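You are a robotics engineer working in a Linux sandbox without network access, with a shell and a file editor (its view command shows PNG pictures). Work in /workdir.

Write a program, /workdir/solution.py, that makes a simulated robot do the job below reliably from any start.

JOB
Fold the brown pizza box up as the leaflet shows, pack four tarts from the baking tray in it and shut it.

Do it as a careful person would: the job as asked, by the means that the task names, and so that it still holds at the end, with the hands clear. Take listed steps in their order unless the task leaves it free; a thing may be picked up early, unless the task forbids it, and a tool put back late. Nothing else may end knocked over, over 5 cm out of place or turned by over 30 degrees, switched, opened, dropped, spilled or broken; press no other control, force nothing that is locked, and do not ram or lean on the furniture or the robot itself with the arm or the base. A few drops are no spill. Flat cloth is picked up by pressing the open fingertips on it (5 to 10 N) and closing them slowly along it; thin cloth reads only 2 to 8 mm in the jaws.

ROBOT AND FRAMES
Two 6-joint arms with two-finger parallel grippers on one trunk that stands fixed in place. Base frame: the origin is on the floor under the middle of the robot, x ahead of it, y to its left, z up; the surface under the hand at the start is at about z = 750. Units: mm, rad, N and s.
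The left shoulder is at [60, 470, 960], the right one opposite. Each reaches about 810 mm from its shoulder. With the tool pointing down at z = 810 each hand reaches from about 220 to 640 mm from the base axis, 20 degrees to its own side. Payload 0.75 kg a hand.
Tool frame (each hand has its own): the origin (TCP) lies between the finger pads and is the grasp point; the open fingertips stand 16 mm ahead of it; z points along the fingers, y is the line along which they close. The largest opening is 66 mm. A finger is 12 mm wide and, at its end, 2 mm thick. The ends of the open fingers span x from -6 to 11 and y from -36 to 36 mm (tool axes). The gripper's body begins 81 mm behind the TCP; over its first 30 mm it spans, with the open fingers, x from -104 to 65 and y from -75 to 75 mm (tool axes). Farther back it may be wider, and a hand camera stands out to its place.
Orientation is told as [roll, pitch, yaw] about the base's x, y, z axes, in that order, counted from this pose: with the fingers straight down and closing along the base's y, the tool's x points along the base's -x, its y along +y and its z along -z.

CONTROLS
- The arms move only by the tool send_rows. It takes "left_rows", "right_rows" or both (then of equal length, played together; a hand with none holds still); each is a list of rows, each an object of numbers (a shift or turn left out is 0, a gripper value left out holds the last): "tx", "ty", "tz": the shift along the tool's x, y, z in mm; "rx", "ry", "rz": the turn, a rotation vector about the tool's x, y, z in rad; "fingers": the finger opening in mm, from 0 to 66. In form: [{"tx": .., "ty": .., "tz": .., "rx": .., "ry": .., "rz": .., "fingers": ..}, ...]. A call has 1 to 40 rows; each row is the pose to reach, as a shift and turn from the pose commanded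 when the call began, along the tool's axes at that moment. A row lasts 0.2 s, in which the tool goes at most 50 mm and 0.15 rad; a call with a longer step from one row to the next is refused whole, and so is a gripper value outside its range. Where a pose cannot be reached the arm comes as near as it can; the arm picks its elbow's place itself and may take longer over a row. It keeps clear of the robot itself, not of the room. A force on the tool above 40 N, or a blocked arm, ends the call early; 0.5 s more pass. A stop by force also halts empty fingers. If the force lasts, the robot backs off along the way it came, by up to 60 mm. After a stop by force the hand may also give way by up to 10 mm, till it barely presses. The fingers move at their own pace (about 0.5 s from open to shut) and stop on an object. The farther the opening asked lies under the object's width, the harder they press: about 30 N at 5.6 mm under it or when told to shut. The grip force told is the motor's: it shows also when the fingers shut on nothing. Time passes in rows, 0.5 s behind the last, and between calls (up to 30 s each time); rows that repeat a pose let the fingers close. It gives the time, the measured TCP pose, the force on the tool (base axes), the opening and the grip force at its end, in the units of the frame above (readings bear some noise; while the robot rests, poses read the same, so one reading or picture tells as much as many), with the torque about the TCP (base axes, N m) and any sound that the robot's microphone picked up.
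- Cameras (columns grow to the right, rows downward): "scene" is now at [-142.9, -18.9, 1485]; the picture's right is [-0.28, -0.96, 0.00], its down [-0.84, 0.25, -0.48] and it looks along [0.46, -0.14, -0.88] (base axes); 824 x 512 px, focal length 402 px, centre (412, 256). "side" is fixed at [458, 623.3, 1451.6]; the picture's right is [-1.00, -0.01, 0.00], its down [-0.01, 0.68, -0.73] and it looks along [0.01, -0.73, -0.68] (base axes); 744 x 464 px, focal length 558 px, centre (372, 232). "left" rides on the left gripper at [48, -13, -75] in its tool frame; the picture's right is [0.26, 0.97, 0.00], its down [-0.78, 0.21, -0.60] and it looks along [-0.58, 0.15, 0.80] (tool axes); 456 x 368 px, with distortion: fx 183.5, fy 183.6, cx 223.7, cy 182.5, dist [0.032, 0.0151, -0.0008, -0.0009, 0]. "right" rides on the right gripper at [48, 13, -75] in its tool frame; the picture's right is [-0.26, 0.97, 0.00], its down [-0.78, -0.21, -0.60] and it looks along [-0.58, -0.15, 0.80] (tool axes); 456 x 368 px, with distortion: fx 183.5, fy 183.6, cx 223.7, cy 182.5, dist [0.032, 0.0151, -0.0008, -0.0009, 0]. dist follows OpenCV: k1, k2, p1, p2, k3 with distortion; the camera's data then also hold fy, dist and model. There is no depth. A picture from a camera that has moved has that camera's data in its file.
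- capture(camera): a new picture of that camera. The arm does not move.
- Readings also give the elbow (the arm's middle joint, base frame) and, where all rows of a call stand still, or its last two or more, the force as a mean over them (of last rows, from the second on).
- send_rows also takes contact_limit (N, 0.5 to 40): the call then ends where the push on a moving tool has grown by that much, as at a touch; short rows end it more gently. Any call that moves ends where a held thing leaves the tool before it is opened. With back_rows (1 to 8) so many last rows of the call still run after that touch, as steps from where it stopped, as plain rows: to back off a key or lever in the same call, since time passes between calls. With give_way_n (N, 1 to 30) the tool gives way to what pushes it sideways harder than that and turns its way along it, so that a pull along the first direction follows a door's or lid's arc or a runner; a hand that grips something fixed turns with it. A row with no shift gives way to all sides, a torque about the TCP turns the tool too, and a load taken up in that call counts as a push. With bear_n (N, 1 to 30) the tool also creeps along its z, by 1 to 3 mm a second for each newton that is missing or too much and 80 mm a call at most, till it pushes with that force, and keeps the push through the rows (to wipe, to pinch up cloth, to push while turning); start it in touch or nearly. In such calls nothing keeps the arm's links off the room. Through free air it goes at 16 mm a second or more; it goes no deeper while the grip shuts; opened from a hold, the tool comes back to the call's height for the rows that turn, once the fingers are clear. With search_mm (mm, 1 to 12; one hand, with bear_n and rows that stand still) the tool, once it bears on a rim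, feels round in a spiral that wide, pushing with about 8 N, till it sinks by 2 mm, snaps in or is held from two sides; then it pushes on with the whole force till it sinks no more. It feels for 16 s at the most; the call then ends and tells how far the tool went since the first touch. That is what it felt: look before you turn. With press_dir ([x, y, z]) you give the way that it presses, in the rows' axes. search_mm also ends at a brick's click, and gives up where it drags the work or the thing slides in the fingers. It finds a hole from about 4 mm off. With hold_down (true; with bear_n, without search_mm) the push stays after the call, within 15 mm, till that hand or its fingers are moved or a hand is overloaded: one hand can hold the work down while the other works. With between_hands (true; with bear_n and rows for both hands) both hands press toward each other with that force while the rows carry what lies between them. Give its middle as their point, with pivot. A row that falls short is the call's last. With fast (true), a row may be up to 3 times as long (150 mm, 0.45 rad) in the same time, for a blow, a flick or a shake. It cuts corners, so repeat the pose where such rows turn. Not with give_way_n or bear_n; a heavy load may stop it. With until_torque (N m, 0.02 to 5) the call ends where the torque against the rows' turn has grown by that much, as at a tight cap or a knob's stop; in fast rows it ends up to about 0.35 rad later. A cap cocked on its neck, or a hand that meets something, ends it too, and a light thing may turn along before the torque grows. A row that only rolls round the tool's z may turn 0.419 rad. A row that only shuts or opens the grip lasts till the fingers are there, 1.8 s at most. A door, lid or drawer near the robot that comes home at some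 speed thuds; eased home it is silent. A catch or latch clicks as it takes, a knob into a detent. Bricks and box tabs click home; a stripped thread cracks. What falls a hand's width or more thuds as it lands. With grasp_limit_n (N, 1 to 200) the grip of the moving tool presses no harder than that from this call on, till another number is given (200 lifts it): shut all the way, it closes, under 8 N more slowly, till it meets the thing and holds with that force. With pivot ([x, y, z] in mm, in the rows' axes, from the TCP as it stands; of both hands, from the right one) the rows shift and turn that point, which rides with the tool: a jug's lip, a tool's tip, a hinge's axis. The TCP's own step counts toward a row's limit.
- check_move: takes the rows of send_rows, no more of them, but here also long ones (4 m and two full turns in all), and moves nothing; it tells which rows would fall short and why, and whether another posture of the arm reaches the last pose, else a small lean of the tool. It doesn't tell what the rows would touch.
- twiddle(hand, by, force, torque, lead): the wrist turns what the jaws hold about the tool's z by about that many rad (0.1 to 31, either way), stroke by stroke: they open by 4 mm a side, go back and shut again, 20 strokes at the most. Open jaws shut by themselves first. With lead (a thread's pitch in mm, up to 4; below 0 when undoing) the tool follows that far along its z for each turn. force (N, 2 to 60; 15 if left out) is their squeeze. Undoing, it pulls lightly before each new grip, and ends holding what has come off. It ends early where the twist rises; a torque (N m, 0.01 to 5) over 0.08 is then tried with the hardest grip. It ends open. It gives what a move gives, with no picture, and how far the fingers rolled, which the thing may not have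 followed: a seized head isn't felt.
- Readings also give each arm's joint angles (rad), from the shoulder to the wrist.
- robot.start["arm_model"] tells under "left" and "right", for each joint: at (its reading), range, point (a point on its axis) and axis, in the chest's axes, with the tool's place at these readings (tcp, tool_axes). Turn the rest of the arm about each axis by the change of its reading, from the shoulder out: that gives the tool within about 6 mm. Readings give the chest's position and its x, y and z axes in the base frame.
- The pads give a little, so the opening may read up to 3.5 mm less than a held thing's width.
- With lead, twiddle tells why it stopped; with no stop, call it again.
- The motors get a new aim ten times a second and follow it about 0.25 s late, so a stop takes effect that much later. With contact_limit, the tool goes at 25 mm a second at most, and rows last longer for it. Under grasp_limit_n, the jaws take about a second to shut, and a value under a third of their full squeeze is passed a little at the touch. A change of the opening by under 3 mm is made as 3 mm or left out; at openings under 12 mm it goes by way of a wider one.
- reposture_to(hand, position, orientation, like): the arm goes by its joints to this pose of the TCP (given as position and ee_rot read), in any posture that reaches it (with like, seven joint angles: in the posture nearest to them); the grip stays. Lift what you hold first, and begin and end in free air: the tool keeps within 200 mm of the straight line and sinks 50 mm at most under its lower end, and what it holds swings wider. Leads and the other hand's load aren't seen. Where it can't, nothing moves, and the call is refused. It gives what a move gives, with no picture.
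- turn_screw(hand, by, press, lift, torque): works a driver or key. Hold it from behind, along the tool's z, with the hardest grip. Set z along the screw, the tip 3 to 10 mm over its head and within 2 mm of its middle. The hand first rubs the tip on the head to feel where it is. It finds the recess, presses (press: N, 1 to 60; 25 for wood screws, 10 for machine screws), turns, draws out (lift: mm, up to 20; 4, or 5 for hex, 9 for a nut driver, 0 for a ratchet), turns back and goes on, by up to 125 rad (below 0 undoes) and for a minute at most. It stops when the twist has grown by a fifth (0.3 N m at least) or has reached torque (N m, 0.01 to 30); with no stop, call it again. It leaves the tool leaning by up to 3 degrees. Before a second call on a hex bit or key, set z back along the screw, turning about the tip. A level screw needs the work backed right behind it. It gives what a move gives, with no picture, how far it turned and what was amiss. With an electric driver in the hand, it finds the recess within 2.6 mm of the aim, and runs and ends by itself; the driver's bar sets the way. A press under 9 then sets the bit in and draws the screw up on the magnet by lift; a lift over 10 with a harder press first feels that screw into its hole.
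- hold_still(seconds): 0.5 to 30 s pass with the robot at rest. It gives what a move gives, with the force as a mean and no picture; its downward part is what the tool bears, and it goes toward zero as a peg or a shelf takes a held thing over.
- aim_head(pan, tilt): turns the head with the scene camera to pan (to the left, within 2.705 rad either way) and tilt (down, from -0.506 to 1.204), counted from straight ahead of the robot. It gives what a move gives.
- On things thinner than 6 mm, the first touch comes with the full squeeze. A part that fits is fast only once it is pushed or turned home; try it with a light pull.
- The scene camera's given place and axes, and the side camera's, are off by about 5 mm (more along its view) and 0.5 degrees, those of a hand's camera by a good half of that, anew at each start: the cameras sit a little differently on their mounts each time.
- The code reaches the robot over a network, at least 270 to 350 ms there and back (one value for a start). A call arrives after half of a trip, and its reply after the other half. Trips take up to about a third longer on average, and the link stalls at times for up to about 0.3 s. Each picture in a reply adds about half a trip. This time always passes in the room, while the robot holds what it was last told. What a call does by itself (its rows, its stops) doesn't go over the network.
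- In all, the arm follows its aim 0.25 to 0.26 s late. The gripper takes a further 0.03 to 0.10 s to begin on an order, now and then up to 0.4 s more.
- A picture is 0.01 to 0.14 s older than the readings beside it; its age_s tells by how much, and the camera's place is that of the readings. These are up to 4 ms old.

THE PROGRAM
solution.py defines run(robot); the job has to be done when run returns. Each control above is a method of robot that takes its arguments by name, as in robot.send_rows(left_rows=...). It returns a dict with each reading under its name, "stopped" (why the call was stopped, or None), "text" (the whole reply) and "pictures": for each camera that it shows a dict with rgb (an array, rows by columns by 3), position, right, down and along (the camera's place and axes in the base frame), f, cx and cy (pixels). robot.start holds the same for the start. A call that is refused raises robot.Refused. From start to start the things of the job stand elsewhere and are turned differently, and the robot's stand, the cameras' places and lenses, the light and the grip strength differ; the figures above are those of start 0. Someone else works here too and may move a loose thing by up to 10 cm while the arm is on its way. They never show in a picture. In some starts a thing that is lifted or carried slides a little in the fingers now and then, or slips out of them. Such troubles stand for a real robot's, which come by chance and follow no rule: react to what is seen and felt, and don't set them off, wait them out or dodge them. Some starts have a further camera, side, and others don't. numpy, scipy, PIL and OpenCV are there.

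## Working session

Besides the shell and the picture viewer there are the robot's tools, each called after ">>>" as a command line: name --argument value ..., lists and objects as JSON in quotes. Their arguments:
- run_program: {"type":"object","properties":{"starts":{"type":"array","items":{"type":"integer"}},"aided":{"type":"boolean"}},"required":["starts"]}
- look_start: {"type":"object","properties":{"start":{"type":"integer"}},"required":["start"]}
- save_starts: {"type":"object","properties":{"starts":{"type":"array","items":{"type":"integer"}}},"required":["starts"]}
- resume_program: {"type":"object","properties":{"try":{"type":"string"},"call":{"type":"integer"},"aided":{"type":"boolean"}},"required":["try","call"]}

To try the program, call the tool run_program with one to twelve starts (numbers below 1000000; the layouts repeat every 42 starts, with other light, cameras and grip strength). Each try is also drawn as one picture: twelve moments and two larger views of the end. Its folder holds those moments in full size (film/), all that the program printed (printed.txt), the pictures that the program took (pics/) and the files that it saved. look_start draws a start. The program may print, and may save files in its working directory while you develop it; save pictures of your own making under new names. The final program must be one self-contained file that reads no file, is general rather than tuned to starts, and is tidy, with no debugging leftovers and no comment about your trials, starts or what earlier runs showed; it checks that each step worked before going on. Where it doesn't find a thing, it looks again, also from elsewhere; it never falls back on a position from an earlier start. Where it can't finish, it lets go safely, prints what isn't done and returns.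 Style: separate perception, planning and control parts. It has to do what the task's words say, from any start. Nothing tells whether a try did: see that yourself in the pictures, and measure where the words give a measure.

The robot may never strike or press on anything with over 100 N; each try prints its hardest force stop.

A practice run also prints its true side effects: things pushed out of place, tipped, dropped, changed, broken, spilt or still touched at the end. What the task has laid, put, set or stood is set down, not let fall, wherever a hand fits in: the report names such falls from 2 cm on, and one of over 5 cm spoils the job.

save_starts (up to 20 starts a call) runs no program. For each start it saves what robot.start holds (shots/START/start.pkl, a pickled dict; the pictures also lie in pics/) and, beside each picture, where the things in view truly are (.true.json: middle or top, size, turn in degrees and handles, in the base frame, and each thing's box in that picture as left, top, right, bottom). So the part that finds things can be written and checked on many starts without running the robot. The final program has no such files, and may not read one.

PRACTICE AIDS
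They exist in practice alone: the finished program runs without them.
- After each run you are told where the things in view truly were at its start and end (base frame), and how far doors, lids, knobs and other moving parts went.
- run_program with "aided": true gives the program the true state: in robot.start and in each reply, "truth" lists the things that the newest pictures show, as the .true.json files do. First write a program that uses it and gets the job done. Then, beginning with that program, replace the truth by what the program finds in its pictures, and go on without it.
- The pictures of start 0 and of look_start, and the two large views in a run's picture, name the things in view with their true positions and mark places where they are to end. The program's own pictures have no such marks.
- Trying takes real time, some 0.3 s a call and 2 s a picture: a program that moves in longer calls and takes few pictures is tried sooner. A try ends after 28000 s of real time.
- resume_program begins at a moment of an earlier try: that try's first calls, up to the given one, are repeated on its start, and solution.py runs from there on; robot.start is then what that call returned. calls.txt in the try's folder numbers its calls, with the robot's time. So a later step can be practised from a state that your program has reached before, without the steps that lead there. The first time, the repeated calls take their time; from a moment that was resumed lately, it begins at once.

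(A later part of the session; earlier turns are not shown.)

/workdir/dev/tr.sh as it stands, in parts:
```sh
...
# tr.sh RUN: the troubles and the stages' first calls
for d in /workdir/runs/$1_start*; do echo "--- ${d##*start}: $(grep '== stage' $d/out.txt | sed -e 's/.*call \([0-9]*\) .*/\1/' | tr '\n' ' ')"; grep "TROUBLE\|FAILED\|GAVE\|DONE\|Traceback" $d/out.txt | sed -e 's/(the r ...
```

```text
truly, at the end (base frame, mm): brown pizza box middle [418.0, -295.0, 752.0], turned 177.0 degrees; tart middle [455.0, 122.0, 764.0], turned 34.0 degrees; brown pizza box inside top [418.0, -297.0, 753.0], turned 177.0 degrees; tart middle [378.0, 87.0, 764.0], turned -66.0 degrees; tart middle [413.0, 11.0, 764.0], turned -16.0 degrees; tart middle [489.0, 45.0, 764.0], turned 84.0 degrees; brown pizza box right back ear middle [351.0, -382.0, 779.0], turned to 86.3 degrees (shut 90.0, open 0.0); brown pizza box left back ear middle [484.0, -393.0, 783.0], turned to 75.3 degrees (shut 90.0, open 0.0); brown pizza box back wall middle [413.0, -411.0, 751.0], turned to -0.0 degrees (shut 90.0, open 0.0); brown pizza box right side middle [328.0, -291.0, 775.0], turned to 80.7 degrees (shut 90.0, open 0.0); brown pizza box lid middle [408.0, -521.0, 751.0], turned to 0.0 degrees (shut 90.0, open 0.0); brown pizza box left side middle [513.0, -300.0, 774.0], turned to 71.1 degrees (shut 90.0, open 0.0); brown pizza box right lid wing middle [307.0, -520.0, 752.0], turned to 0.2 degrees (shut 90.0, open 0.0); brown pizza box left lid wing middle [508.0, -529.0, 752.0], turned to 0.1 degrees (shut 90.0, open 0.0); brown pizza box right front ear middle [361.0, -200.0, 780.0], turned to 81.5 degrees (shut 90.0, open 0.0); brown pizza box left front ear middle [490.0, -206.0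, 784.0], turned to 80.9 degrees (shut 90.0, open 0.0)
truly, parts that move: brown pizza box back wall turns from 90 (shut) to 0 (open) degrees: -0 at the start, -1 to 0.8 on the way, -0 at the end; brown pizza box left side turns from 90 (shut) to 0 (open) degrees: 0 at the start, 0 to 137.9 on the way, 71.1 at the end; brown pizza box right side turns from 90 (shut) to 0 (open) degrees: 0 at the start, 0 to 144.5 on the way, 80.7 at the end; brown pizza box left back ear turns from 90 (shut) to 0 (open) degrees: 0 at the start, -5.1 to 149.8 on the way, 75.3 at the end; brown pizza box front wall turns from 90 (shut) to 0 (open) degrees: -0 at the start, -0 to 0.9 on the way, 0.4 at the end; brown pizza box right back ear turns from 90 (shut) to 0 (open) degrees: 0 at the start, -23.2 to 149.7 on the way, 86.3 at the end; brown pizza box wall top turns from 90 (shut) to 0 (open) degrees: -0 at the start, -0.1 to -0 on the way, -0.1 at the end; brown pizza box left front ear turns from 90 (shut) to 0 (open) degrees: -0 at the start, -4.9 to 148.3 on the way, 80.9 at the end

start 107: the program ran to its end; ended at 747 s after 324 calls; force stops 1, the hardest at 40 N; side effects: none; picture: runs/081_start107/film.png
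truly, at the start (base frame, mm): brown pizza box middle [430.0, -298.0, 751.0], turned -163.0 degrees; tart middle [455.0, 122.0, 764.0], turned 34.0 degrees; brown pizza box inside top [431.0, -299.0, 753.0], turned -163.0 degrees; tart middle [378.0, 87.0, 764.0], turned -66.0 degrees; tart middle [413.0, 10.0, 764.0], turned -16.0 degrees; tart middle [489.0, 45.0, 764.0], turned 84.0 degrees; brown pizza box front wall middle [396.0, -187.0, 751.0], turned to -0.0 degrees (shut 90.0, open 0.0); brown pizza box wall top middle [387.0, -161.0, 751.0], turned to -0.0 degrees (shut 90.0, open 0.0); brown pizza box inner wall middle [379.0, -136.0, 751.0], turned to 0.0 degrees (shut 90.0, open 0.0); brown pizza box right front ear middle [290.0, -219.0, 751.0], turned to -0.0 degrees (shut 90.0, open 0.0); baking tray middle [434.0, 66.0, 754.0], turned -66.0 degrees; brown pizza box right side middle [325.0, -331.0, 751.0], turned to 0.0 degrees (shut 90.0, open 0.0); brown pizza box left front ear middle [500.0, -153.0, 751.0], turned to -0.0 degrees (shut 90.0, open 0.0); brown pizza box left side middle [536.0, -265.0, 751.0], turned to 0.0 degrees (shut 90.0, open 0.0); brown pizza box back wall middle [465.0, -408.0, 751.0], turned to -0.0 degrees (shut 90.0, open 0.0); brown pizza box right back ear middle [359.0, -441.0, 751.0], turned to 0.0 degrees (shut 90.0, open 0.0)
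truly, at the end (base frame, mm): brown pizza box middle [413.0, -298.0, 752.0], turned -179.0 degrees; tart middle [455.0, 122.0, 764.0], turned 34.0 degrees; brown pizza box inside top [413.0, -300.0, 753.0], turned -179.0 degrees; tart middle [378.0, 87.0, 764.0], turned -66.0 degrees; tart middle [413.0, 10.0, 764.0], turned -16.0 degrees; tart middle [489.0, 45.0, 764.0], turned 84.0 degrees; brown pizza box right back ear middle [350.0, -392.0, 780.0], turned to 80.6 degrees (shut 90.0, open 0.0); brown pizza box back wall middle [415.0, -414.0, 752.0], turned to -0.0 degrees (shut 90.0, open 0.0); brown pizza box left back ear middle [483.0, -386.0, 783.0], turned to 87.9 degrees (shut 90.0, open 0.0); brown pizza box right side middle [322.0, -300.0, 775.0], turned to 79.6 degrees (shut 90.0, open 0.0); brown pizza box lid middle [417.0, -525.0, 751.0], turned to 0.0 degrees (shut 90.0, open 0.0); brown pizza box right lid wing middle [316.0, -529.0, 752.0], turned to 0.1 degrees (shut 90.0, open 0.0); brown pizza box left side middle [507.0, -297.0, 774.0], turned to 71.3 degrees (shut 90.0, open 0.0); brown pizza box left lid wing middle [517.0, -526.0, 752.0], turned to 0.1 degrees (shut 90.0, open 0.0); brown pizza box right front ear middle [349.0, -207.0, 780.0], turned to 81.2 degrees (shut 90.0, open 0.0); red towel middle [416.0, 390.0, 771.0], its own corners [[446.0, 441.0, 751.0], [460.0, 327.0, 751.0], [414.0, 352.0, 787.0], [389.0, 496.0, 751.0]], 27% lying open
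truly, parts that move: brown pizza box front wall turns from 90 (shut) to 0 (open) degrees: -0 at the start, -0 to 0.9 on the way, 0.3 at the end; brown pizza box wall top turns from 90 (shut) to 0 (open) degrees: -0 at the start, -0.1 to -0 on the way, -0 at the end; brown pizza box inner wall turns from 90 (shut) to 0 (open) degrees: 0 at the start, 0 to 0 on the way, -0 at the end; brown pizza box right front ear turns from 90 (shut) to 0 (open) degrees: -0 at the start, -18.6 to 150.1 on the way, 81.2 at the end; brown pizza box right side turns from 90 (shut) to 0 (open) degrees: 0 at the start, 0 to 142.8 on the way, 79.6 at the end; brown pizza box left front ear turns from 90 (shut) to 0 (open) degrees: -0 at the start, -1.2 to 0.4 on the way, -1 at the end; brown pizza box left side turns from 90 (shut) to 0 (open) degrees: 0 at the start, 0 to 135.5 on the way, 71.3 at the end; brown pizza box back wall turns from 90 (shut) to 0 (open) degrees: -0 at the start, -1 to 0.8 on the way, -0 at the end

start 25: the program ran to its end; ended at 671 s after 279 calls; force stops 1, the hardest at 40 N; side effects: none; picture: runs/081_start25/film.png
truly, at the start (base frame, mm): brown pizza box middle [513.0, -271.0, 751.0], turned 178.0 degrees; tart middle [557.0, 89.0, 764.0], turned 121.0 degrees; brown pizza box inside top [513.0, -273.0, 753.0], turned 178.0 degrees; tart middle [517.0, 16.0, 764.0], turned 21.0 degrees; tart middle [443.0, 57.0, 764.0], turned -29.0 degrees; tart middle [484.0, 130.0, 764.0], turned 71.0 degrees; brown pizza box right side middle [402.0, -267.0, 751.0], turned to 0.0 degrees (shut 90.0, open 0.0); baking tray middle [500.0, 73.0, 754.0], turned -29.0 degrees; brown pizza box right back ear middle [398.0, -382.0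, 751.0], turned to 0.0 degrees (shut 90.0, open 0.0); brown pizza box right front ear middle [407.0, -150.0, 751.0], turned to -0.0 degrees (shut 90.0, open 0.0); brown pizza box front wall middle [517.0, -155.0, 751.0], turned to -0.0 degrees (shut 90.0, open 0.0); brown pizza box back wall middle [509.0, -387.0, 751.0], turned to -0.0 degrees (shut 90.0, open 0.0); brown pizza box wall top middle [518.0, -128.0, 751.0], turned to -0.0 degrees (shut 90.0, open 0.0); brown pizza box inner wall middle [519.0, -101.0, 751.0], turned to 0.0 degrees (shut 90.0, open 0.0); brown pizza box left side middle [624.0, -275.0, 751.0], turned to 0.0 degrees (shut 90.0, open 0.0); brown pizza box right lid wing middle [404.0, -497.0, 751.0], turned to 0.0 degrees (shut 90.0, open 0.0)
truly, at the end (base frame, mm): brown pizza box middle [462.0, -326.0, 751.0], turned 180.0 degrees; tart middle [557.0, 89.0, 764.0], turned 121.0 degrees; brown pizza box inside top [462.0, -327.0, 753.0], turned 180.0 degrees; tart middle [517.0, 16.0, 764.0], turned 21.0 degrees; tart middle [443.0, 57.0, 764.0], turned -29.0 degrees; tart middle [484.0, 130.0, 764.0], turned 71.0 degrees; brown pizza box left back ear middle [529.0, -415.0, 782.0], turned to 88.2 degrees (shut 90.0, open 0.0); brown pizza box right back ear middle [400.0, -416.0, 778.0], turned to 84.3 degrees (shut 90.0, open 0.0); brown pizza box back wall middle [461.0, -441.0, 751.0], turned to -0.0 degrees (shut 90.0, open 0.0); brown pizza box lid middle [461.0, -552.0, 751.0], turned to 0.0 degrees (shut 90.0, open 0.0); brown pizza box right side middle [373.0, -325.0, 776.0], turned to 85.2 degrees (shut 90.0, open 0.0); brown pizza box left side middle [555.0, -326.0, 775.0], turned to 74.2 degrees (shut 90.0, open 0.0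); brown pizza box right lid wing middle [360.0, -555.0, 752.0], turned to 0.2 degrees (shut 90.0, open 0.0); brown pizza box left lid wing middle [562.0, -556.0, 752.0], turned to 0.1 degrees (shut 90.0, open 0.0); brown pizza box lid flap middle [461.0, -658.0, 752.0], turned to 0.0 degrees (shut 90.0, open 0.0); brown pizza box right front ear middle [402.0, -229.0, 778.0], turned to 73.8 degrees (shut 90.0, open 0.0)
truly, parts that move: brown pizza box right side turns from 90 (shut) to 0 (open) degrees: 0 at the start, 0 to 144.3 on the way, 85.2 at the end; brown pizza box right back ear turns from 90 (shut) to 0 (open) degrees: 0 at the start, -22.7 to 150.2 on the way, 84.3 at the end; brown pizza box right front ear turns from 90 (shut) to 0 (open) degrees: -0 at the start, -22.7 to 147.5 on the way, 73.8 at the end; brown pizza box front wall turns from 90 (shut) to 0 (open) degrees: -0 at the start, -0 to 1 on the way, 0.4 at the end; brown pizza box back wall turns from 90 (shut) to 0 (open) degrees: -0 at the start, -1.2 to 0.3 on the way, -0 at the end; brown pizza box wall top turns from 90 (shut) to 0 (open) degrees: -0 at the start, -0 to -0 on the way, -0 at the end; brown pizza box inner wall turns from 90 (shut) to 0 (open) degrees: 0 at the start, 0 to 0 on the way, -0 at the end; brown pizza box left side turns from 90 (shut) to 0 (open) degrees: 0 at the start, 0 to 139.3 on the way, 74.2 at the end

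start 67: the program ran to its end; ended at 665 s after 304 calls; force stops 0; side effects: none; picture: runs/081_start67/film.png
truly, at the start (base frame, mm): brown pizza box middle [513.0, -271.0, 751.0], turned 178.0 degrees; tart middle [557.0, 89.0, 764.0], turned 121.0 degrees; brown pizza box inside top [513.0, -273.0, 753.0], turned 178.0 degrees; tart middle [517.0, 16.0, 764.0], turned 21.0 degrees; tart middle [443.0, 57.0, 764.0], turned -29.0 degrees; tart middle [484.0, 130.0, 764.0], turned 71.0 degrees; brown pizza box right side middle [402.0, -267.0, 751.0], turned to 0.0 degrees (shut 90.0, open 0.0); brown pizza box right front ear middle [407.0, -150.0, 751.0], turned to -0.0 degrees (shut 90.0, open 0.0); brown pizza box right back ear middle [398.0, -382.0, 751.0], turned to 0.0 degrees (shut 90.0, open 0.0); brown pizza box front wall middle [517.0, -155.0, 751.0], turned to -0.0 degrees (shut 90.0, open 0.0); brown pizza box wall top middle [518.0, -128.0, 751.0], turned to -0.0 degrees (shut 90.0, open 0.0); brown pizza box inner wall middle [519.0, -101.0, 751.0], turned to 0.0 degrees (shut 90.0, open 0.0); brown pizza box back wall middle [509.0, -387.0, 751.0], turned to -0.0 degrees (shut 90.0, open 0.0); brown pizza box right lid wing middle [404.0, -497.0, 751.0], turned to 0.0 degrees (shut 90.0, open 0.0); brown pizza box left side middle [624.0, -275.0, 751.0], turned to 0.0 degrees (shut 90.0, open 0.0); baking tray middle [500.0, 73.0, 754.0], turned -29.0 degrees
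truly, at the end (base frame, mm): brown pizza box middle [405.0, -285.0, 751.0], turned 171.0 degrees; tart middle [557.0, 89.0, 764.0], turned 121.0 degrees; brown pizza box inside top [405.0, -287.0, 753.0], turned 171.0 degrees; tart middle [517.0, 16.0, 764.0], turned 21.0 degrees; tart middle [443.0, 57.0, 764.0], turned -29.0 degrees; tart middle [484.0, 130.0, 764.0], turned 71.0 degrees; brown pizza box right back ear middle [328.0, -363.0, 779.0], turned to 87.8 degrees (shut 90.0, open 0.0); brown pizza box back wall middle [386.0, -399.0, 751.0], turned to -0.0 degrees (shut 90.0, open 0.0); brown pizza box left back ear middle [457.0, -384.0, 782.0], turned to 87.7 degrees (shut 90.0, open 0.0); brown pizza box right side middle [317.0, -270.0, 775.0], turned to 82.1 degrees (shut 90.0, open 0.0); brown pizza box lid middle [368.0, -508.0, 751.0], turned to 0.0 degrees (shut 90.0, open 0.0); brown pizza box right lid wing middle [268.0, -495.0, 752.0], turned to 0.1 degrees (shut 90.0, open 0.0); brown pizza box left side middle [497.0, -301.0, 775.0], turned to 74.1 degrees (shut 90.0, open 0.0); brown pizza box right front ear middle [359.0, -176.0, 779.0], turned to 66.0 degrees (shut 90.0, open 0.0); brown pizza box left lid wing middle [467.0, -528.0, 752.0], turned to 0.2 degrees (shut 90.0, open 0.0); brown pizza box left front ear middle [485.0, -204.0, 782.0], turned to 80.5 degrees (shut 90.0, open 0.0)
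truly, parts that move: brown pizza box right side turns from 90 (shut) to 0 (open) degrees: 0 at the start, 0 to 149.5 on the way, 82.1 at the end; brown pizza box right front ear turns from 90 (shut) to 0 (open) degrees: -0 at the start, -39.3 to 140.4 on the way, 66 at the end; brown pizza box right back ear turns from 90 (shut) to 0 (open) degrees: 0 at the start, -39.2 to 151.2 on the way, 87.8 at the end; brown pizza box front wall turns from 90 (shut) to 0 (open) degrees: -0 at the start, -0 to 1 on the way, 0.1 at the end; brown pizza box wall top turns from 90 (shut) to 0 (open) degrees: -0 at the start, -0 to -0 on the way, 0 at the end; brown pizza box inner wall turns from 90 (shut) to 0 (open) degrees: 0 at the start, 0 to 0 on the way, -0 at the end; brown pizza box back wall turns from 90 (shut) to 0 (open) degrees: -0 at the start, -1.1 to 1 on the way, -0 at the end; brown pizza box right lid wing turns from 90 (shut) to 0 (open) degrees: 0 at the start, 0 to 0.2 on the way, 0.1 at the end

start 109: the program ran to its end; ended at 673 s after 306 calls; force stops 0; side effects: none; picture: runs/081_start109/film.png
truly, at the start (base frame, mm): brown pizza box middle [513.0, -271.0, 751.0], turned 178.0 degrees; tart middle [557.0, 90.0, 764.0], turned 121.0 degrees; brown pizza box inside top [513.0, -273.0, 753.0], turned 178.0 degrees; tart middle [517.0, 16.0, 764.0], turned 21.0 degrees; tart middle [443.0, 57.0, 764.0], turned -29.0 degrees; tart middle [484.0, 130.0, 764.0], turned 71.0 degrees; brown pizza box right side middle [402.0, -267.0, 751.0], turned to 0.0 degrees (shut 90.0, open 0.0); brown pizza box right front ear middle [407.0, -150.0, 751.0], turned to -0.0 degrees (shut 90.0, open 0.0); brown pizza box right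 back ear middle [398.0, -382.0, 751.0], turned to 0.0 degrees (shut 90.0, open 0.0); brown pizza box front wall middle [517.0, -155.0, 751.0], turned to -0.0 degrees (shut 90.0, open 0.0); brown pizza box back wall middle [509.0, -387.0, 751.0], turned to -0.0 degrees (shut 90.0, open 0.0); brown pizza box wall top middle [518.0, -128.0, 751.0], turned to -0.0 degrees (shut 90.0, open 0.0); baking tray middle [500.0, 73.0, 754.0], turned -29.0 degrees; brown pizza box inner wall middle [519.0, -101.0, 751.0], turned to 0.0 degrees (shut 90.0, open 0.0); brown pizza box left side middle [624.0, -275.0, 751.0], turned to 0.0 degrees (shut 90.0, open 0.0); brown pizza box left front ear middle [628.0, -158.0, 751.0], turned to -0.0 degrees (shut 90.0, open 0.0)
truly, at the end (base frame, mm): brown pizza box middle [440.0, -309.0, 751.0], turned -179.0 degrees; tart middle [557.0, 90.0, 764.0], turned 121.0 degrees; brown pizza box inside top [440.0, -311.0, 753.0], turned -179.0 degrees; tart middle [517.0, 16.0, 764.0], turned 21.0 degrees; tart middle [443.0, 57.0, 764.0], turned -29.0 degrees; tart middle [484.0, 130.0, 764.0], turned 71.0 degrees; brown pizza box right back ear middle [377.0, -399.0, 779.0], turned to 88.4 degrees (shut 90.0, open 0.0); brown pizza box left back ear middle [508.0, -398.0, 782.0], turned to 87.3 degrees (shut 90.0, open 0.0); brown pizza box back wall middle [441.0, -425.0, 751.0], turned to 0.0 degrees (shut 90.0, open 0.0); brown pizza box right side middle [350.0, -310.0, 775.0], turned to 81.4 degrees (shut 90.0, open 0.0); brown pizza box lid middle [442.0, -535.0, 751.0], turned to -0.0 degrees (shut 90.0, open 0.0); brown pizza box left side middle [533.0, -308.0, 775.0], turned to 72.8 degrees (shut 90.0, open 0.0); brown pizza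 box right lid wing middle [341.0, -540.0, 752.0], turned to 0.2 degrees (shut 90.0, open 0.0); brown pizza box right front ear middle [377.0, -217.0, 780.0], turned to 80.5 degrees (shut 90.0, open 0.0); brown pizza box left lid wing middle [543.0, -538.0, 752.0], turned to 0.1 degrees (shut 90.0, open 0.0); brown pizza box left front ear middle [505.0, -215.0, 783.0], turned to 78.7 degrees (shut 90.0, open 0.0)
truly, parts that move: brown pizza box right side turns from 90 (shut) to 0 (open) degrees: 0 at the start, 0 to 145.3 on the way, 81.4 at the end; brown pizza box right front ear turns from 90 (shut) to 0 (open) degrees: -0 at the start, -25.5 to 148.5 on the way, 80.5 at the end; brown pizza box right back ear turns from 90 (shut) to 0 (open) degrees: 0 at the start, -25.4 to 150.7 on the way, 88.4 at the end; brown pizza box front wall turns from 90 (shut) to 0 (open) degrees: -0 at the start, -0 to 1.1 on the way, 0.4 at the end; brown pizza box back wall turns from 90 (shut) to 0 (open) degrees: -0 at the start, -1.4 to 1.2 on the way, 0 at the end; brown pizza box wall top turns from 90 (shut) to 0 (open) degrees: -0 at the start, -0.1 to -0 on the way, 0 at the end; brown pizza box inner wall turns from 90 (shut) to 0 (open) degrees: 0 at the start, 0 to 0 on the way, -0 at the end; brown pizza box left side turns from 90 (shut) to 0 (open) degrees: 0 at the start, 0 to 139.5 on the way, 72.8 at the end

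start 18: the program ran to its end; ended at 677 s after 289 calls; force stops 1, the hardest at 42 N; side effects: none; picture: runs/081_start18/film.png
truly, at the start (base frame, mm): brown pizza box middle [503.0, -144.0, 751.0], turned -171.0 degrees; tart middle [506.0, 162.0, 764.0], turned -18.0 degrees; brown pizza box inside top [503.0, -146.0, 753.0], turned -171.0 degrees; tart middle [488.0, 244.0, 764.0], turned -118.0 degrees; tart middle [570.0, 262.0, 764.0], turned -168.0 degrees; tart middle [588.0, 180.0, 764.0], turned -68.0 degrees; brown pizza box right side middle [393.0, -161.0, 751.0], turned to 0.0 degrees (shut 90.0, open 0.0); brown pizza box right front ear middle [376.0, -45.0, 751.0], turned to -0.0 degrees (shut 90.0, open 0.0); brown pizza box front wall middle [485.0, -30.0, 751.0], turned to -0.0 degrees (shut 90.0, open 0.0); brown pizza box right back ear middle [411.0, -275.0, 751.0], turned to 0.0 degrees (shut 90.0, open 0.0); brown pizza box wall top middle [481.0, -3.0, 751.0], turned to -0.0 degrees (shut 90.0, open 0.0); brown pizza box inner wall middle [477.0, 24.0, 751.0], turned to 0.0 degrees (shut 90.0, open 0.0); brown pizza box back wall middle [520.0, -259.0, 751.0], turned to -0.0 degrees (shut 90.0, open 0.0); red towel middle [466.0, 490.0, 771.0], its own corners [[496.0, 540.0, 751.0], [510.0, 427.0, 751.0], [464.0, 452.0, 787.0], [439.0, 596.0, 751.0]], 27% lying open; brown pizza box left side middle [612.0, -127.0, 751.0], turned to 0.0 degrees (shut 90.0, open 0.0); brown pizza box left front ear middle [594.0, -11.0, 751.0], turned to -0.0 degrees (shut 90.0, open 0.0)
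truly, at the end (base frame, mm): brown pizza box middle [465.0, -322.0, 751.0], turned -180.0 degrees; tart middle [506.0, 162.0, 764.0], turned -18.0 degrees; brown pizza box inside top [465.0, -324.0, 753.0], turned -180.0 degrees; tart middle [488.0, 244.0, 764.0], turned -118.0 degrees; tart middle [570.0, 262.0, 764.0], turned -168.0 degrees; tart middle [588.0, 180.0, 764.0], turned -68.0 degrees; brown pizza box right back ear middle [404.0, -412.0, 778.0], turned to 88.3 degrees (shut 90.0, open 0.0); brown pizza box left back ear middle [532.0, -417.0, 781.0], turned to 75.6 degrees (shut 90.0, open 0.0); brown pizza box back wall middle [466.0, -438.0, 752.0], turned to 0.0 degrees (shut 90.0, open 0.0); brown pizza box right side middle [376.0, -323.0, 776.0], turned to 84.3 degrees (shut 90.0, open 0.0); brown pizza box lid middle [466.0, -549.0, 752.0], turned to -0.0 degrees (shut 90.0, open 0.0); brown pizza box left side middle [557.0, -322.0, 775.0], turned to 77.6 degrees (shut 90.0, open 0.0); brown pizza box right lid wing middle [366.0, -552.0, 752.0], turned to 0.2 degrees (shut 90.0, open 0.0); brown pizza box left lid wing middle [567.0, -551.0, 752.0], turned to 0.2 degrees (shut 90.0, open 0.0); brown pizza box right front ear middle [405.0, -230.0, 778.0], turned to 80.2 degrees (shut 90.0, open 0.0); brown pizza box front wall middle [465.0, -207.0, 752.0], turned to 0.3 degrees (shut 90.0, open 0.0)
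truly, parts that move: brown pizza box right side turns from 90 (shut) to 0 (open) degrees: 0 at the start, 0 to 141.9 on the way, 84.3 at the end; brown pizza box right front ear turns from 90 (shut) to 0 (open) degrees: -0 at the start, -16.3 to 150.5 on the way, 80.2 at the end; brown pizza box front wall turns from 90 (shut) to 0 (open) degrees: -0 at the start, -0 to 0.5 on the way, 0.3 at the end; brown pizza box right back ear turns from 90 (shut) to 0 (open) degrees: 0 at the start, -16.3 to 151.3 on the way, 88.3 at the end; brown pizza box wall top turns from 90 (shut) to 0 (open) degrees: -0 at the start, -0 to 0.1 on the way, 0 at the end; brown pizza box inner wall turns from 90 (shut) to 0 (open) degrees: 0 at the start, 0 to 0 on the way, -0 at the end; brown pizza box back wall turns from 90 (shut) to 0 (open) degrees: -0 at the start, -0.6 to 0.2 on the way, 0 at the end; brown pizza box left side turns from 90 (shut) to 0 (open) degrees: 0 at the start, 0 to 138.6 on the way, 77.6 at the end

start 3: the program ran to its end; ended at 597 s after 276 calls; force stops 0; side effects: none; picture: runs/081_start3/film.png
truly, at the start (base frame, mm): brown pizza box middle [511.0, -267.0, 751.0], turned 166.0 degrees; tart middle [624.0, 110.0, 764.0], turned -25.0 degrees; brown pizza box inside top [510.0, -269.0, 753.0], turned 166.0 degrees; tart middle [555.0, 158.0, 764.0], turned -125.0 degrees; tart middle [506.0, 90.0, 764.0], turned -75.0 degrees; tart middle [575.0, 41.0, 764.0], turned 25.0 degrees; baking tray middle [565.0, 100.0, 754.0], turned -125.0 degrees; brown pizza box right front ear middle [433.0, -126.0, 751.0], turned to -0.0 degrees (shut 90.0, open 0.0); brown pizza box right side middle [404.0, -240.0, 751.0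], turned to 0.0 degrees (shut 90.0, open 0.0); brown pizza box right back ear middle [375.0, -352.0, 751.0], turned to 0.0 degrees (shut 90.0, open 0.0); brown pizza box inner wall middle [553.0, -103.0, 751.0], turned to 0.0 degrees (shut 90.0, open 0.0); brown pizza box wall top middle [546.0, -129.0, 751.0], turned to -0.0 degrees (shut 90.0, open 0.0); brown pizza box front wall middle [540.0, -155.0, 751.0], turned to -0.0 degrees (shut 90.0, open 0.0); red towel middle [416.0, 440.0, 771.0], its own corners [[446.0, 491.0, 751.0], [460.0, 377.0, 751.0], [414.0, 402.0, 787.0], [389.0, 546.0, 751.0]], 27% lying open; brown pizza box back wall middle [482.0, -380.0, 751.0], turned to -0.0 degrees (shut 90.0, open 0.0)
truly, at the end (base frame, mm): brown pizza box middle [416.0, -293.0, 752.0], turned 177.0 degrees; tart middle [624.0, 110.0, 764.0], turned -25.0 degrees; brown pizza box inside top [416.0, -294.0, 753.0], turned 177.0 degrees; tart middle [555.0, 158.0, 764.0], turned -125.0 degrees; tart middle [506.0, 90.0, 764.0], turned -75.0 degrees; tart middle [575.0, 41.0, 764.0], turned 25.0 degrees; brown pizza box right back ear middle [349.0, -377.0, 779.0], turned to 91.4 degrees (shut 90.0, open 0.0); brown pizza box left back ear middle [479.0, -385.0, 782.0], turned to 88.4 degrees (shut 90.0, open 0.0); brown pizza box back wall middle [411.0, -408.0, 751.0], turned to -0.0 degrees (shut 90.0, open 0.0); brown pizza box right side middle [326.0, -288.0, 775.0], turned to 81.8 degrees (shut 90.0, open 0.0); brown pizza box lid middle [405.0, -519.0, 751.0], turned to 0.0 degrees (shut 90.0, open 0.0); brown pizza box left side middle [510.0, -297.0, 775.0], turned to 73.3 degrees (shut 90.0, open 0.0); brown pizza box right lid wing middle [305.0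, -517.0, 752.0], turned to 0.2 degrees (shut 90.0, open 0.0); brown pizza box left lid wing middle [506.0, -527.0, 752.0], turned to 0.1 degrees (shut 90.0, open 0.0); brown pizza box right front ear middle [359.0, -196.0, 779.0], turned to 79.0 degrees (shut 90.0, open 0.0); red towel middle [416.0, 440.0, 771.0], its own corners [[446.0, 491.0, 751.0], [460.0, 377.0, 751.0], [414.0, 402.0, 787.0], [389.0, 546.0, 751.0]], 27% lying open
truly, parts that move: brown pizza box right front ear turns from 90 (shut) to 0 (open) degrees: -0 at the start, -27.2 to 147.3 on the way, 79 at the end; brown pizza box right side turns from 90 (shut) to 0 (open) degrees: 0 at the start, 0 to 145.9 on the way, 81.8 at the end; brown pizza box right back ear turns from 90 (shut) to 0 (open) degrees: 0 at the start, -27.1 to 154.1 on the way, 91.4 at the end; brown pizza box inner wall turns from 90 (shut) to 0 (open) degrees: 0 at the start, 0 to 0 on the way, -0 at the end; brown pizza box wall top turns from 90 (shut) to 0 (open) degrees: -0 at the start, -0 to -0 on the way, 0 at the end; brown pizza box front wall turns from 90 (shut) to 0 (open) degrees: -0 at the start, -0 to 1.2 on the way, 0.3 at the end; brown pizza box back wall turns from 90 (shut) to 0 (open) degrees: -0 at the start, -1.5 to 0.8 on the way, -0 at the end; brown pizza box right lid wing turns from 90 (shut) to 0 (open) degrees: 0 at the start, 0 to 0.2 on the way, 0.2 at the end
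```

```bash
cd /workdir; for d in runs/081_start*; do grep -h EAR $d/out.txt | sed "s/^EAR/${d#*start}/"; done | sort -k3,3 -k2,2 ; grep -H TROUBLE runs/081_start*/out.txt | sed 's/(the readings.*commanded//' | cut -c10-200
```

```text
109 fbe v0 from 0 side 85(83) 1/-1/78 1/49/78 1/100/80 1/126/82 0/150/78 0/151/77 1/88/74
25 fbe v0 from 0 side 84(83) 0/-1/77 1/50/77 1/101/79 2/126/81 1/151/78 1/151/78 2/89/74
3 fbe v0 from 0 side 86(83) 0/0/79 1/51/79 2/102/80 2/127/82 1/151/79 1/152/78 2/89/76
5 fbe v0 from 0 side 84(83) 0/0/77 1/50/77 1/100/79 0/125/80 -1/149/80 -1/149/79 0/87/78
67 fbe v0 from 0 side 85(83) 0/0/79 0/50/78 0/101/80 1/126/82 0/151/77 0/151/77 1/88/73
131 nbe v0 from 0 side 82(79) 0/-2/72 4/45/74 4/95/78 5/120/81 5/144/82 5/144/82 5/84/78
18 nbe v0 from 0 side 82(83) 0/-0/76 0/50/76 -1/101/78 -1/126/80 0/151/76 0/151/76 0/89/72
65 nbe v0 from 0 side 88(85) 0/-0/81 0/51/84 0/100/86 0/125/88 2/149/82 2/150/82 1/86/79
89 nbe v0 from 0 side 84(81) 0/-1/74 1/48/76 2/98/79 2/122/81 4/147/78 4/147/78 3/86/78
23 nfe v0 from 0 side 89(80) -1/-2/81 -1/49/82 0/100/84 0/126/86 -1/150/82 -1/150/82 1/83/82
47 nfe v0 from 0 side 80(78) -1/-2/73 -2/48/72 -1/99/73 0/125/74 -1/146/72 -1/146/71 0/74/68
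107 fbe v1 from 0 side 82(80) -0/-0/76 1/50/77 0/100/79 1/126/80 -1/150/74 -1/151/74 0/88/71
23 ffe v1 from 0 side 79(76) 0/0/73 0/51/74 -1/102/76 -1/128/78 1/151/73 1/152/72 -1/88/71
47 ffe v1 from 0 side 83(80) 1/-0/78 2/48/78 1/99/80 7/117/77 18/130/72 17/131/71 17/66/71
109 nbe v1 from -0 side 88(80) 0/87/80 0/87/80 0/122/83 -1/128/82 -1/148/78 -1/148/77 -4/90/82
109 nbe v1 from 0 side 88(85) 1/-0/83 1/49/84 1/100/86 2/124/88 3/148/84 3/148/82 2/87/80
109 nbe v1 from 45 side 87(82) -2/47/84 -1/101/85 -1/126/87 1/150/81 1/151/80 0/89/78
25 nbe v1 from 0 side 85(85) 0/-1/80 0/50/80 0/101/83 -1/126/86 0/150/82 0/150/81 -1/84/79
3 nbe v1 from 0 side 88(80) 0/81/80 0/93/81 -1/124/82 -1/139/80 -1/154/75 -1/154/75 -3/92/82
3 nbe v1 from 0 side 88(85) 1/-0/83 2/48/84 1/99/86 1/125/88 2/149/82 2/149/81 1/81/80
5 nbe v1 from 0 side 86(82) 0/-3/77 1/47/80 3/96/83 3/120/85 5/144/82 5/146/81 4/85/79
67 nbe v1 from 0 side 88(80) 0/84/80 0/88/81 -1/119/82 -1/133/82 -1/145/81 -1/146/80 -4/88/84
67 nbe v1 from 0 side 88(85) 1/-1/84 1/48/85 1/99/87 1/124/90 2/147/85 2/148/84 1/84/80
67 nbe v1 from 45 side 88(84) -2/46/84 -2/102/85 -2/127/88 -1/151/86 -1/151/85 -2/88/81
131 nfe v1 from 0 side 81(78) 0/0/77 -1/50/76 0/101/78 1/127/81 0/150/73 0/150/73 1/81/72
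18 nfe v1 from 0 side 82(72) -1/-1/75 -1/49/78 -1/100/80 0/126/83 -2/150/76 -2/150/75 0/80/72
65 nfe v1 from 0 side 88(79) -2/-3/82 -2/48/84 -2/98/87 -1/124/90 -3/148/84 -3/148/84 -1/82/81
89 nfe v1 from 0 side 83(78) 0/0/78 -1/50/78 0/102/80 1/127/82 1/151/75 1/151/74 2/87/71
23 fbe v2 from 0 side 81(80) 0/-1/75 -3/47/76 -4/96/79 -4/121/81 -3/147/80 -3/147/80 -2/79/76
47 fbe v2 from 0 side 86(82) 0/0/80 -2/48/83 -6/94/83 -7/118/86 -7/143/89 -7/143/89 -6/84/80
131 ffe v2 from 0 side 82(78) 1/-1/77 3/47/76 2/99/77 10/113/75 22/125/70 22/127/69 22/61/69
65 ffe v2 from 0 side 81(74) 1/0/76 1/49/76 2/99/77 2/125/79 2/148/75 2/148/75 0/81/71
89 ffe v2 from 0 side 82(79) 1/-1/78 2/47/78 2/98/78 4/119/75 17/130/71 17/130/70 17/65/70
107 nbe v2 from 0 side 82(84) 1/-2/77 4/46/79 5/96/81 4/122/83 11/138/74 11/138/74 11/67/72
107 nbe v2 from 0 side 83(72) -1/65/85 -1/81/84 -2/101/85 -2/108/85 -2/115/89 -2/115/89 -3/81/85
109 nfe v2 from 0 side 87(78) -1/-2/80 -2/48/83 -2/99/86 -1/124/88 -2/148/86 -2/148/84 0/80/81
25 nfe v2 from 0 side 84(79) 0/-1/79 -2/48/81 -3/97/83 -3/122/85 -3/147/80 -3/148/79 -2/74/76
3 nfe v2 from 0 side 88(82) -0/-1/82 -2/49/85 -3/98/86 -3/123/88 -4/147/84 -4/147/84 -2/79/82
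5 nfe v2 from 0 side 85(79) 0/-0/79 -2/49/79 -2/99/80 -1/125/82 -1/147/77 -2/147/77 -1/72/75
67 nfe v2 from 0 side 87(81) -1/-2/81 -2/48/83 -2/98/84 -2/123/86 -9/140/82 -9/140/83 -8/66/82
131 fbe v3 from 0 side 85(83) 0/-1/83 -2/35/80 -5/87/81 -7/113/80 -8/146/80 -8/146/80 -7/83/78
18 fbe v3 from 0 side 84(82) 0/-0/82 -7/31/81 -8/84/81 -9/110/81 -10/145/80 -10/146/80 -8/76/78
65 fbe v3 from 0 side 83(82) 0/-1/81 -4/37/79 -5/89/80 -5/116/80 -5/150/77 -5/150/77 -4/75/74
89 fbe v3 from 0 side 85(83) 0/-1/82 -4/32/80 -7/83/81 -8/109/81 -9/142/80 -9/143/80 -8/77/79
109 ffe v3 from 0 side 82(74) 0/-0/74 4/36/77 3/90/79 3/118/79 3/148/74 3/149/73 2/79/73
3 ffe v3 from 0 side 82(76) 0/-2/76 1/36/76 1/91/77 1/118/77 1/149/74 1/149/74 -1/80/73
5 ffe v3 from 0 side 81(78) 1/0/78 3/32/77 3/88/78 12/102/73 19/128/65 19/128/65 19/66/68
67 ffe v3 from 0 side 82(73) 0/0/73 1/38/75 1/92/76 1/119/76 5/145/74 4/145/74 3/80/74
23 nbe v3 from 0 side 88(86) 0/-7/86 5/36/84 6/86/85 7/112/85 7/146/83 7/146/82 7/74/80
47 nbe v3 from 0 side 81(81) 0/-4/76 1/35/76 6/88/78 7/112/79 9/147/82 9/148/82 8/86/78
107 nfe v3 from 0 side 88(85) -1/-4/84 -2/36/83 -2/90/83 -2/117/83 -2/150/80 -2/150/80 0/81/80
start107/out.txt:112 TROUBLE the right arm was stopped in row 8 (right hand): the force on the tool passed its limit at 40 N   prise:1556 < crease:1602 < fold_sides:2003
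start107/out.txt:292 TROUBLE a pose is out of the right arm's reach route:1257 < travel:1274 < move:1343 < twist_ear:2246 < twist:2011 < fold_ears:2015
start107/out.txt:300 TROUBLE a pose is out of the right arm's reach route:1257 < travel:1274 < move:1343 < twist_ear:2246 < twist:2011 < fold_ears:2015
start107/out.txt:308 TROUBLE a pose is out of the right arm's reach route:1257 < travel:1274 < move:1343 < twist_ear:2246 < twist:2011 < fold_ears:2015
start107/out.txt:316 TROUBLE a pose is out of the right arm's reach route:1257 < travel:1274 < move:1343 < twist_ear:2246 < twist:2011 < fold_ears:2015
start107/out.txt:324 TROUBLE a pose is out of the right arm's reach route:1257 < travel:1274 < move:1343 < twist_ear:2246 < twist:2011 < fold_ears:2015
start109/out.txt:262 TROUBLE the box is not where it was expected look:1420 < look:2160 < hover:1430 < overview:1438 < twist_ear:2268 < twist:2011 < fold_ears:2015
start131/out.txt:259 TROUBLE the box is not where it was expected look:1420 < look:2160 < hover:1430 < overview:1438 < twist_ear:2268 < twist:2011 < fold_ears:2015
start18/out.txt:64 TROUBLE the right arm was stopped in row 26 (right hand): the force on the tool passed its limit at 42 N  pinch:1574 < crease:1605 < fold_sides:2001
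start18/out.txt:257 TROUBLE a pose is out of the right arm's reach route:1257 < travel:1274 < move:1343 < twist_ear:2246 < twist:2011 < fold_ears:2015
start18/out.txt:265 TROUBLE a pose is out of the right arm's reach route:1257 < travel:1274 < move:1343 < twist_ear:2246 < twist:2011 < fold_ears:2015
start18/out.txt:273 TROUBLE a pose is out of the right arm's reach route:1257 < travel:1274 < move:1343 < twist_ear:2246 < twist:2011 < fold_ears:2015
start18/out.txt:281 TROUBLE a pose is out of the right arm's reach route:1257 < travel:1274 < move:1343 < twist_ear:2246 < twist:2011 < fold_ears:2015
start18/out.txt:289 TROUBLE a pose is out of the right arm's reach route:1257 < travel:1274 < move:1343 < twist_ear:2246 < twist:2011 < fold_ears:2015
start25/out.txt:29 TROUBLE the right arm was stopped in row 2 (right hand): the force on the tool passed its limit at 40 N   grip:1285 < prise:1550 < crease:1602 < fold_sides:2001
start25/out.txt:247 TROUBLE a pose is out of the right arm's reach route:1257 < travel:1274 < move:1343 < twist_ear:2246 < twist:2011 < fold_ears:2015
start25/out.txt:255 TROUBLE a pose is out of the right arm's reach route:1257 < travel:1274 < move:1343 < twist_ear:2246 < twist:2011 < fold_ears:2015
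start25/out.txt:263 TROUBLE a pose is out of the right arm's reach route:1257 < travel:1274 < move:1343 < twist_ear:2246 < twist:2011 < fold_ears:2015
start25/out.txt:271 TROUBLE a pose is out of the right arm's reach route:1257 < travel:1274 < move:1343 < twist_ear:2246 < twist:2011 < fold_ears:2015
start25/out.txt:279 TROUBLE a pose is out of the right arm's reach route:1257 < travel:1274 < move:1343 < twist_ear:2246 < twist:2011 < fold_ears:2015
start47/out.txt:244 TROUBLE the box is not where it was expected look:1420 < look:2160 < hover:1430 < overview:1438 < twist_ear:2268 < twist:2011 < fold_ears:2015
start47/out.txt:254 TROUBLE the box is not where it was expected look:1420 < look:2160 < hover:1430 < overview:1438 < start_afresh:1462
start47/out.txt:264 TROUBLE the box is not where it was expected look:1420 < look:2160 < hover:1430 < overview:1438 < start_afresh:1462
start47/out.txt:274 TROUBLE the box is not where it was expected look:1420 < look:2160 < hover:1430 < overview:1438 < start_afresh:1462
start47/out.txt:284 TROUBLE the box is not where it was expected look:1420 < look:2160 < hover:1430 < carry:1490 < bring:1511 < twist:2010 < fold_ears:2015
start47/out.txt:292 TROUBLE the box is not where it was expected look:1420 < look:2160 < hover:1430 < overview:1438 < start_afresh:1462
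start5/out.txt:225 TROUBLE the box is not where it was expected look:1420 < look:2160 < hover:1430 < overview:1438 < twist_ear:2268 < twist:2011 < fold_ears:2015
start89/out.txt:238 TROUBLE the box is not where it was expected look:1420 < look:2160 < hover:1430 < overview:1438 < twist_ear:2268 < twist:2011 < fold_ears:2015
```

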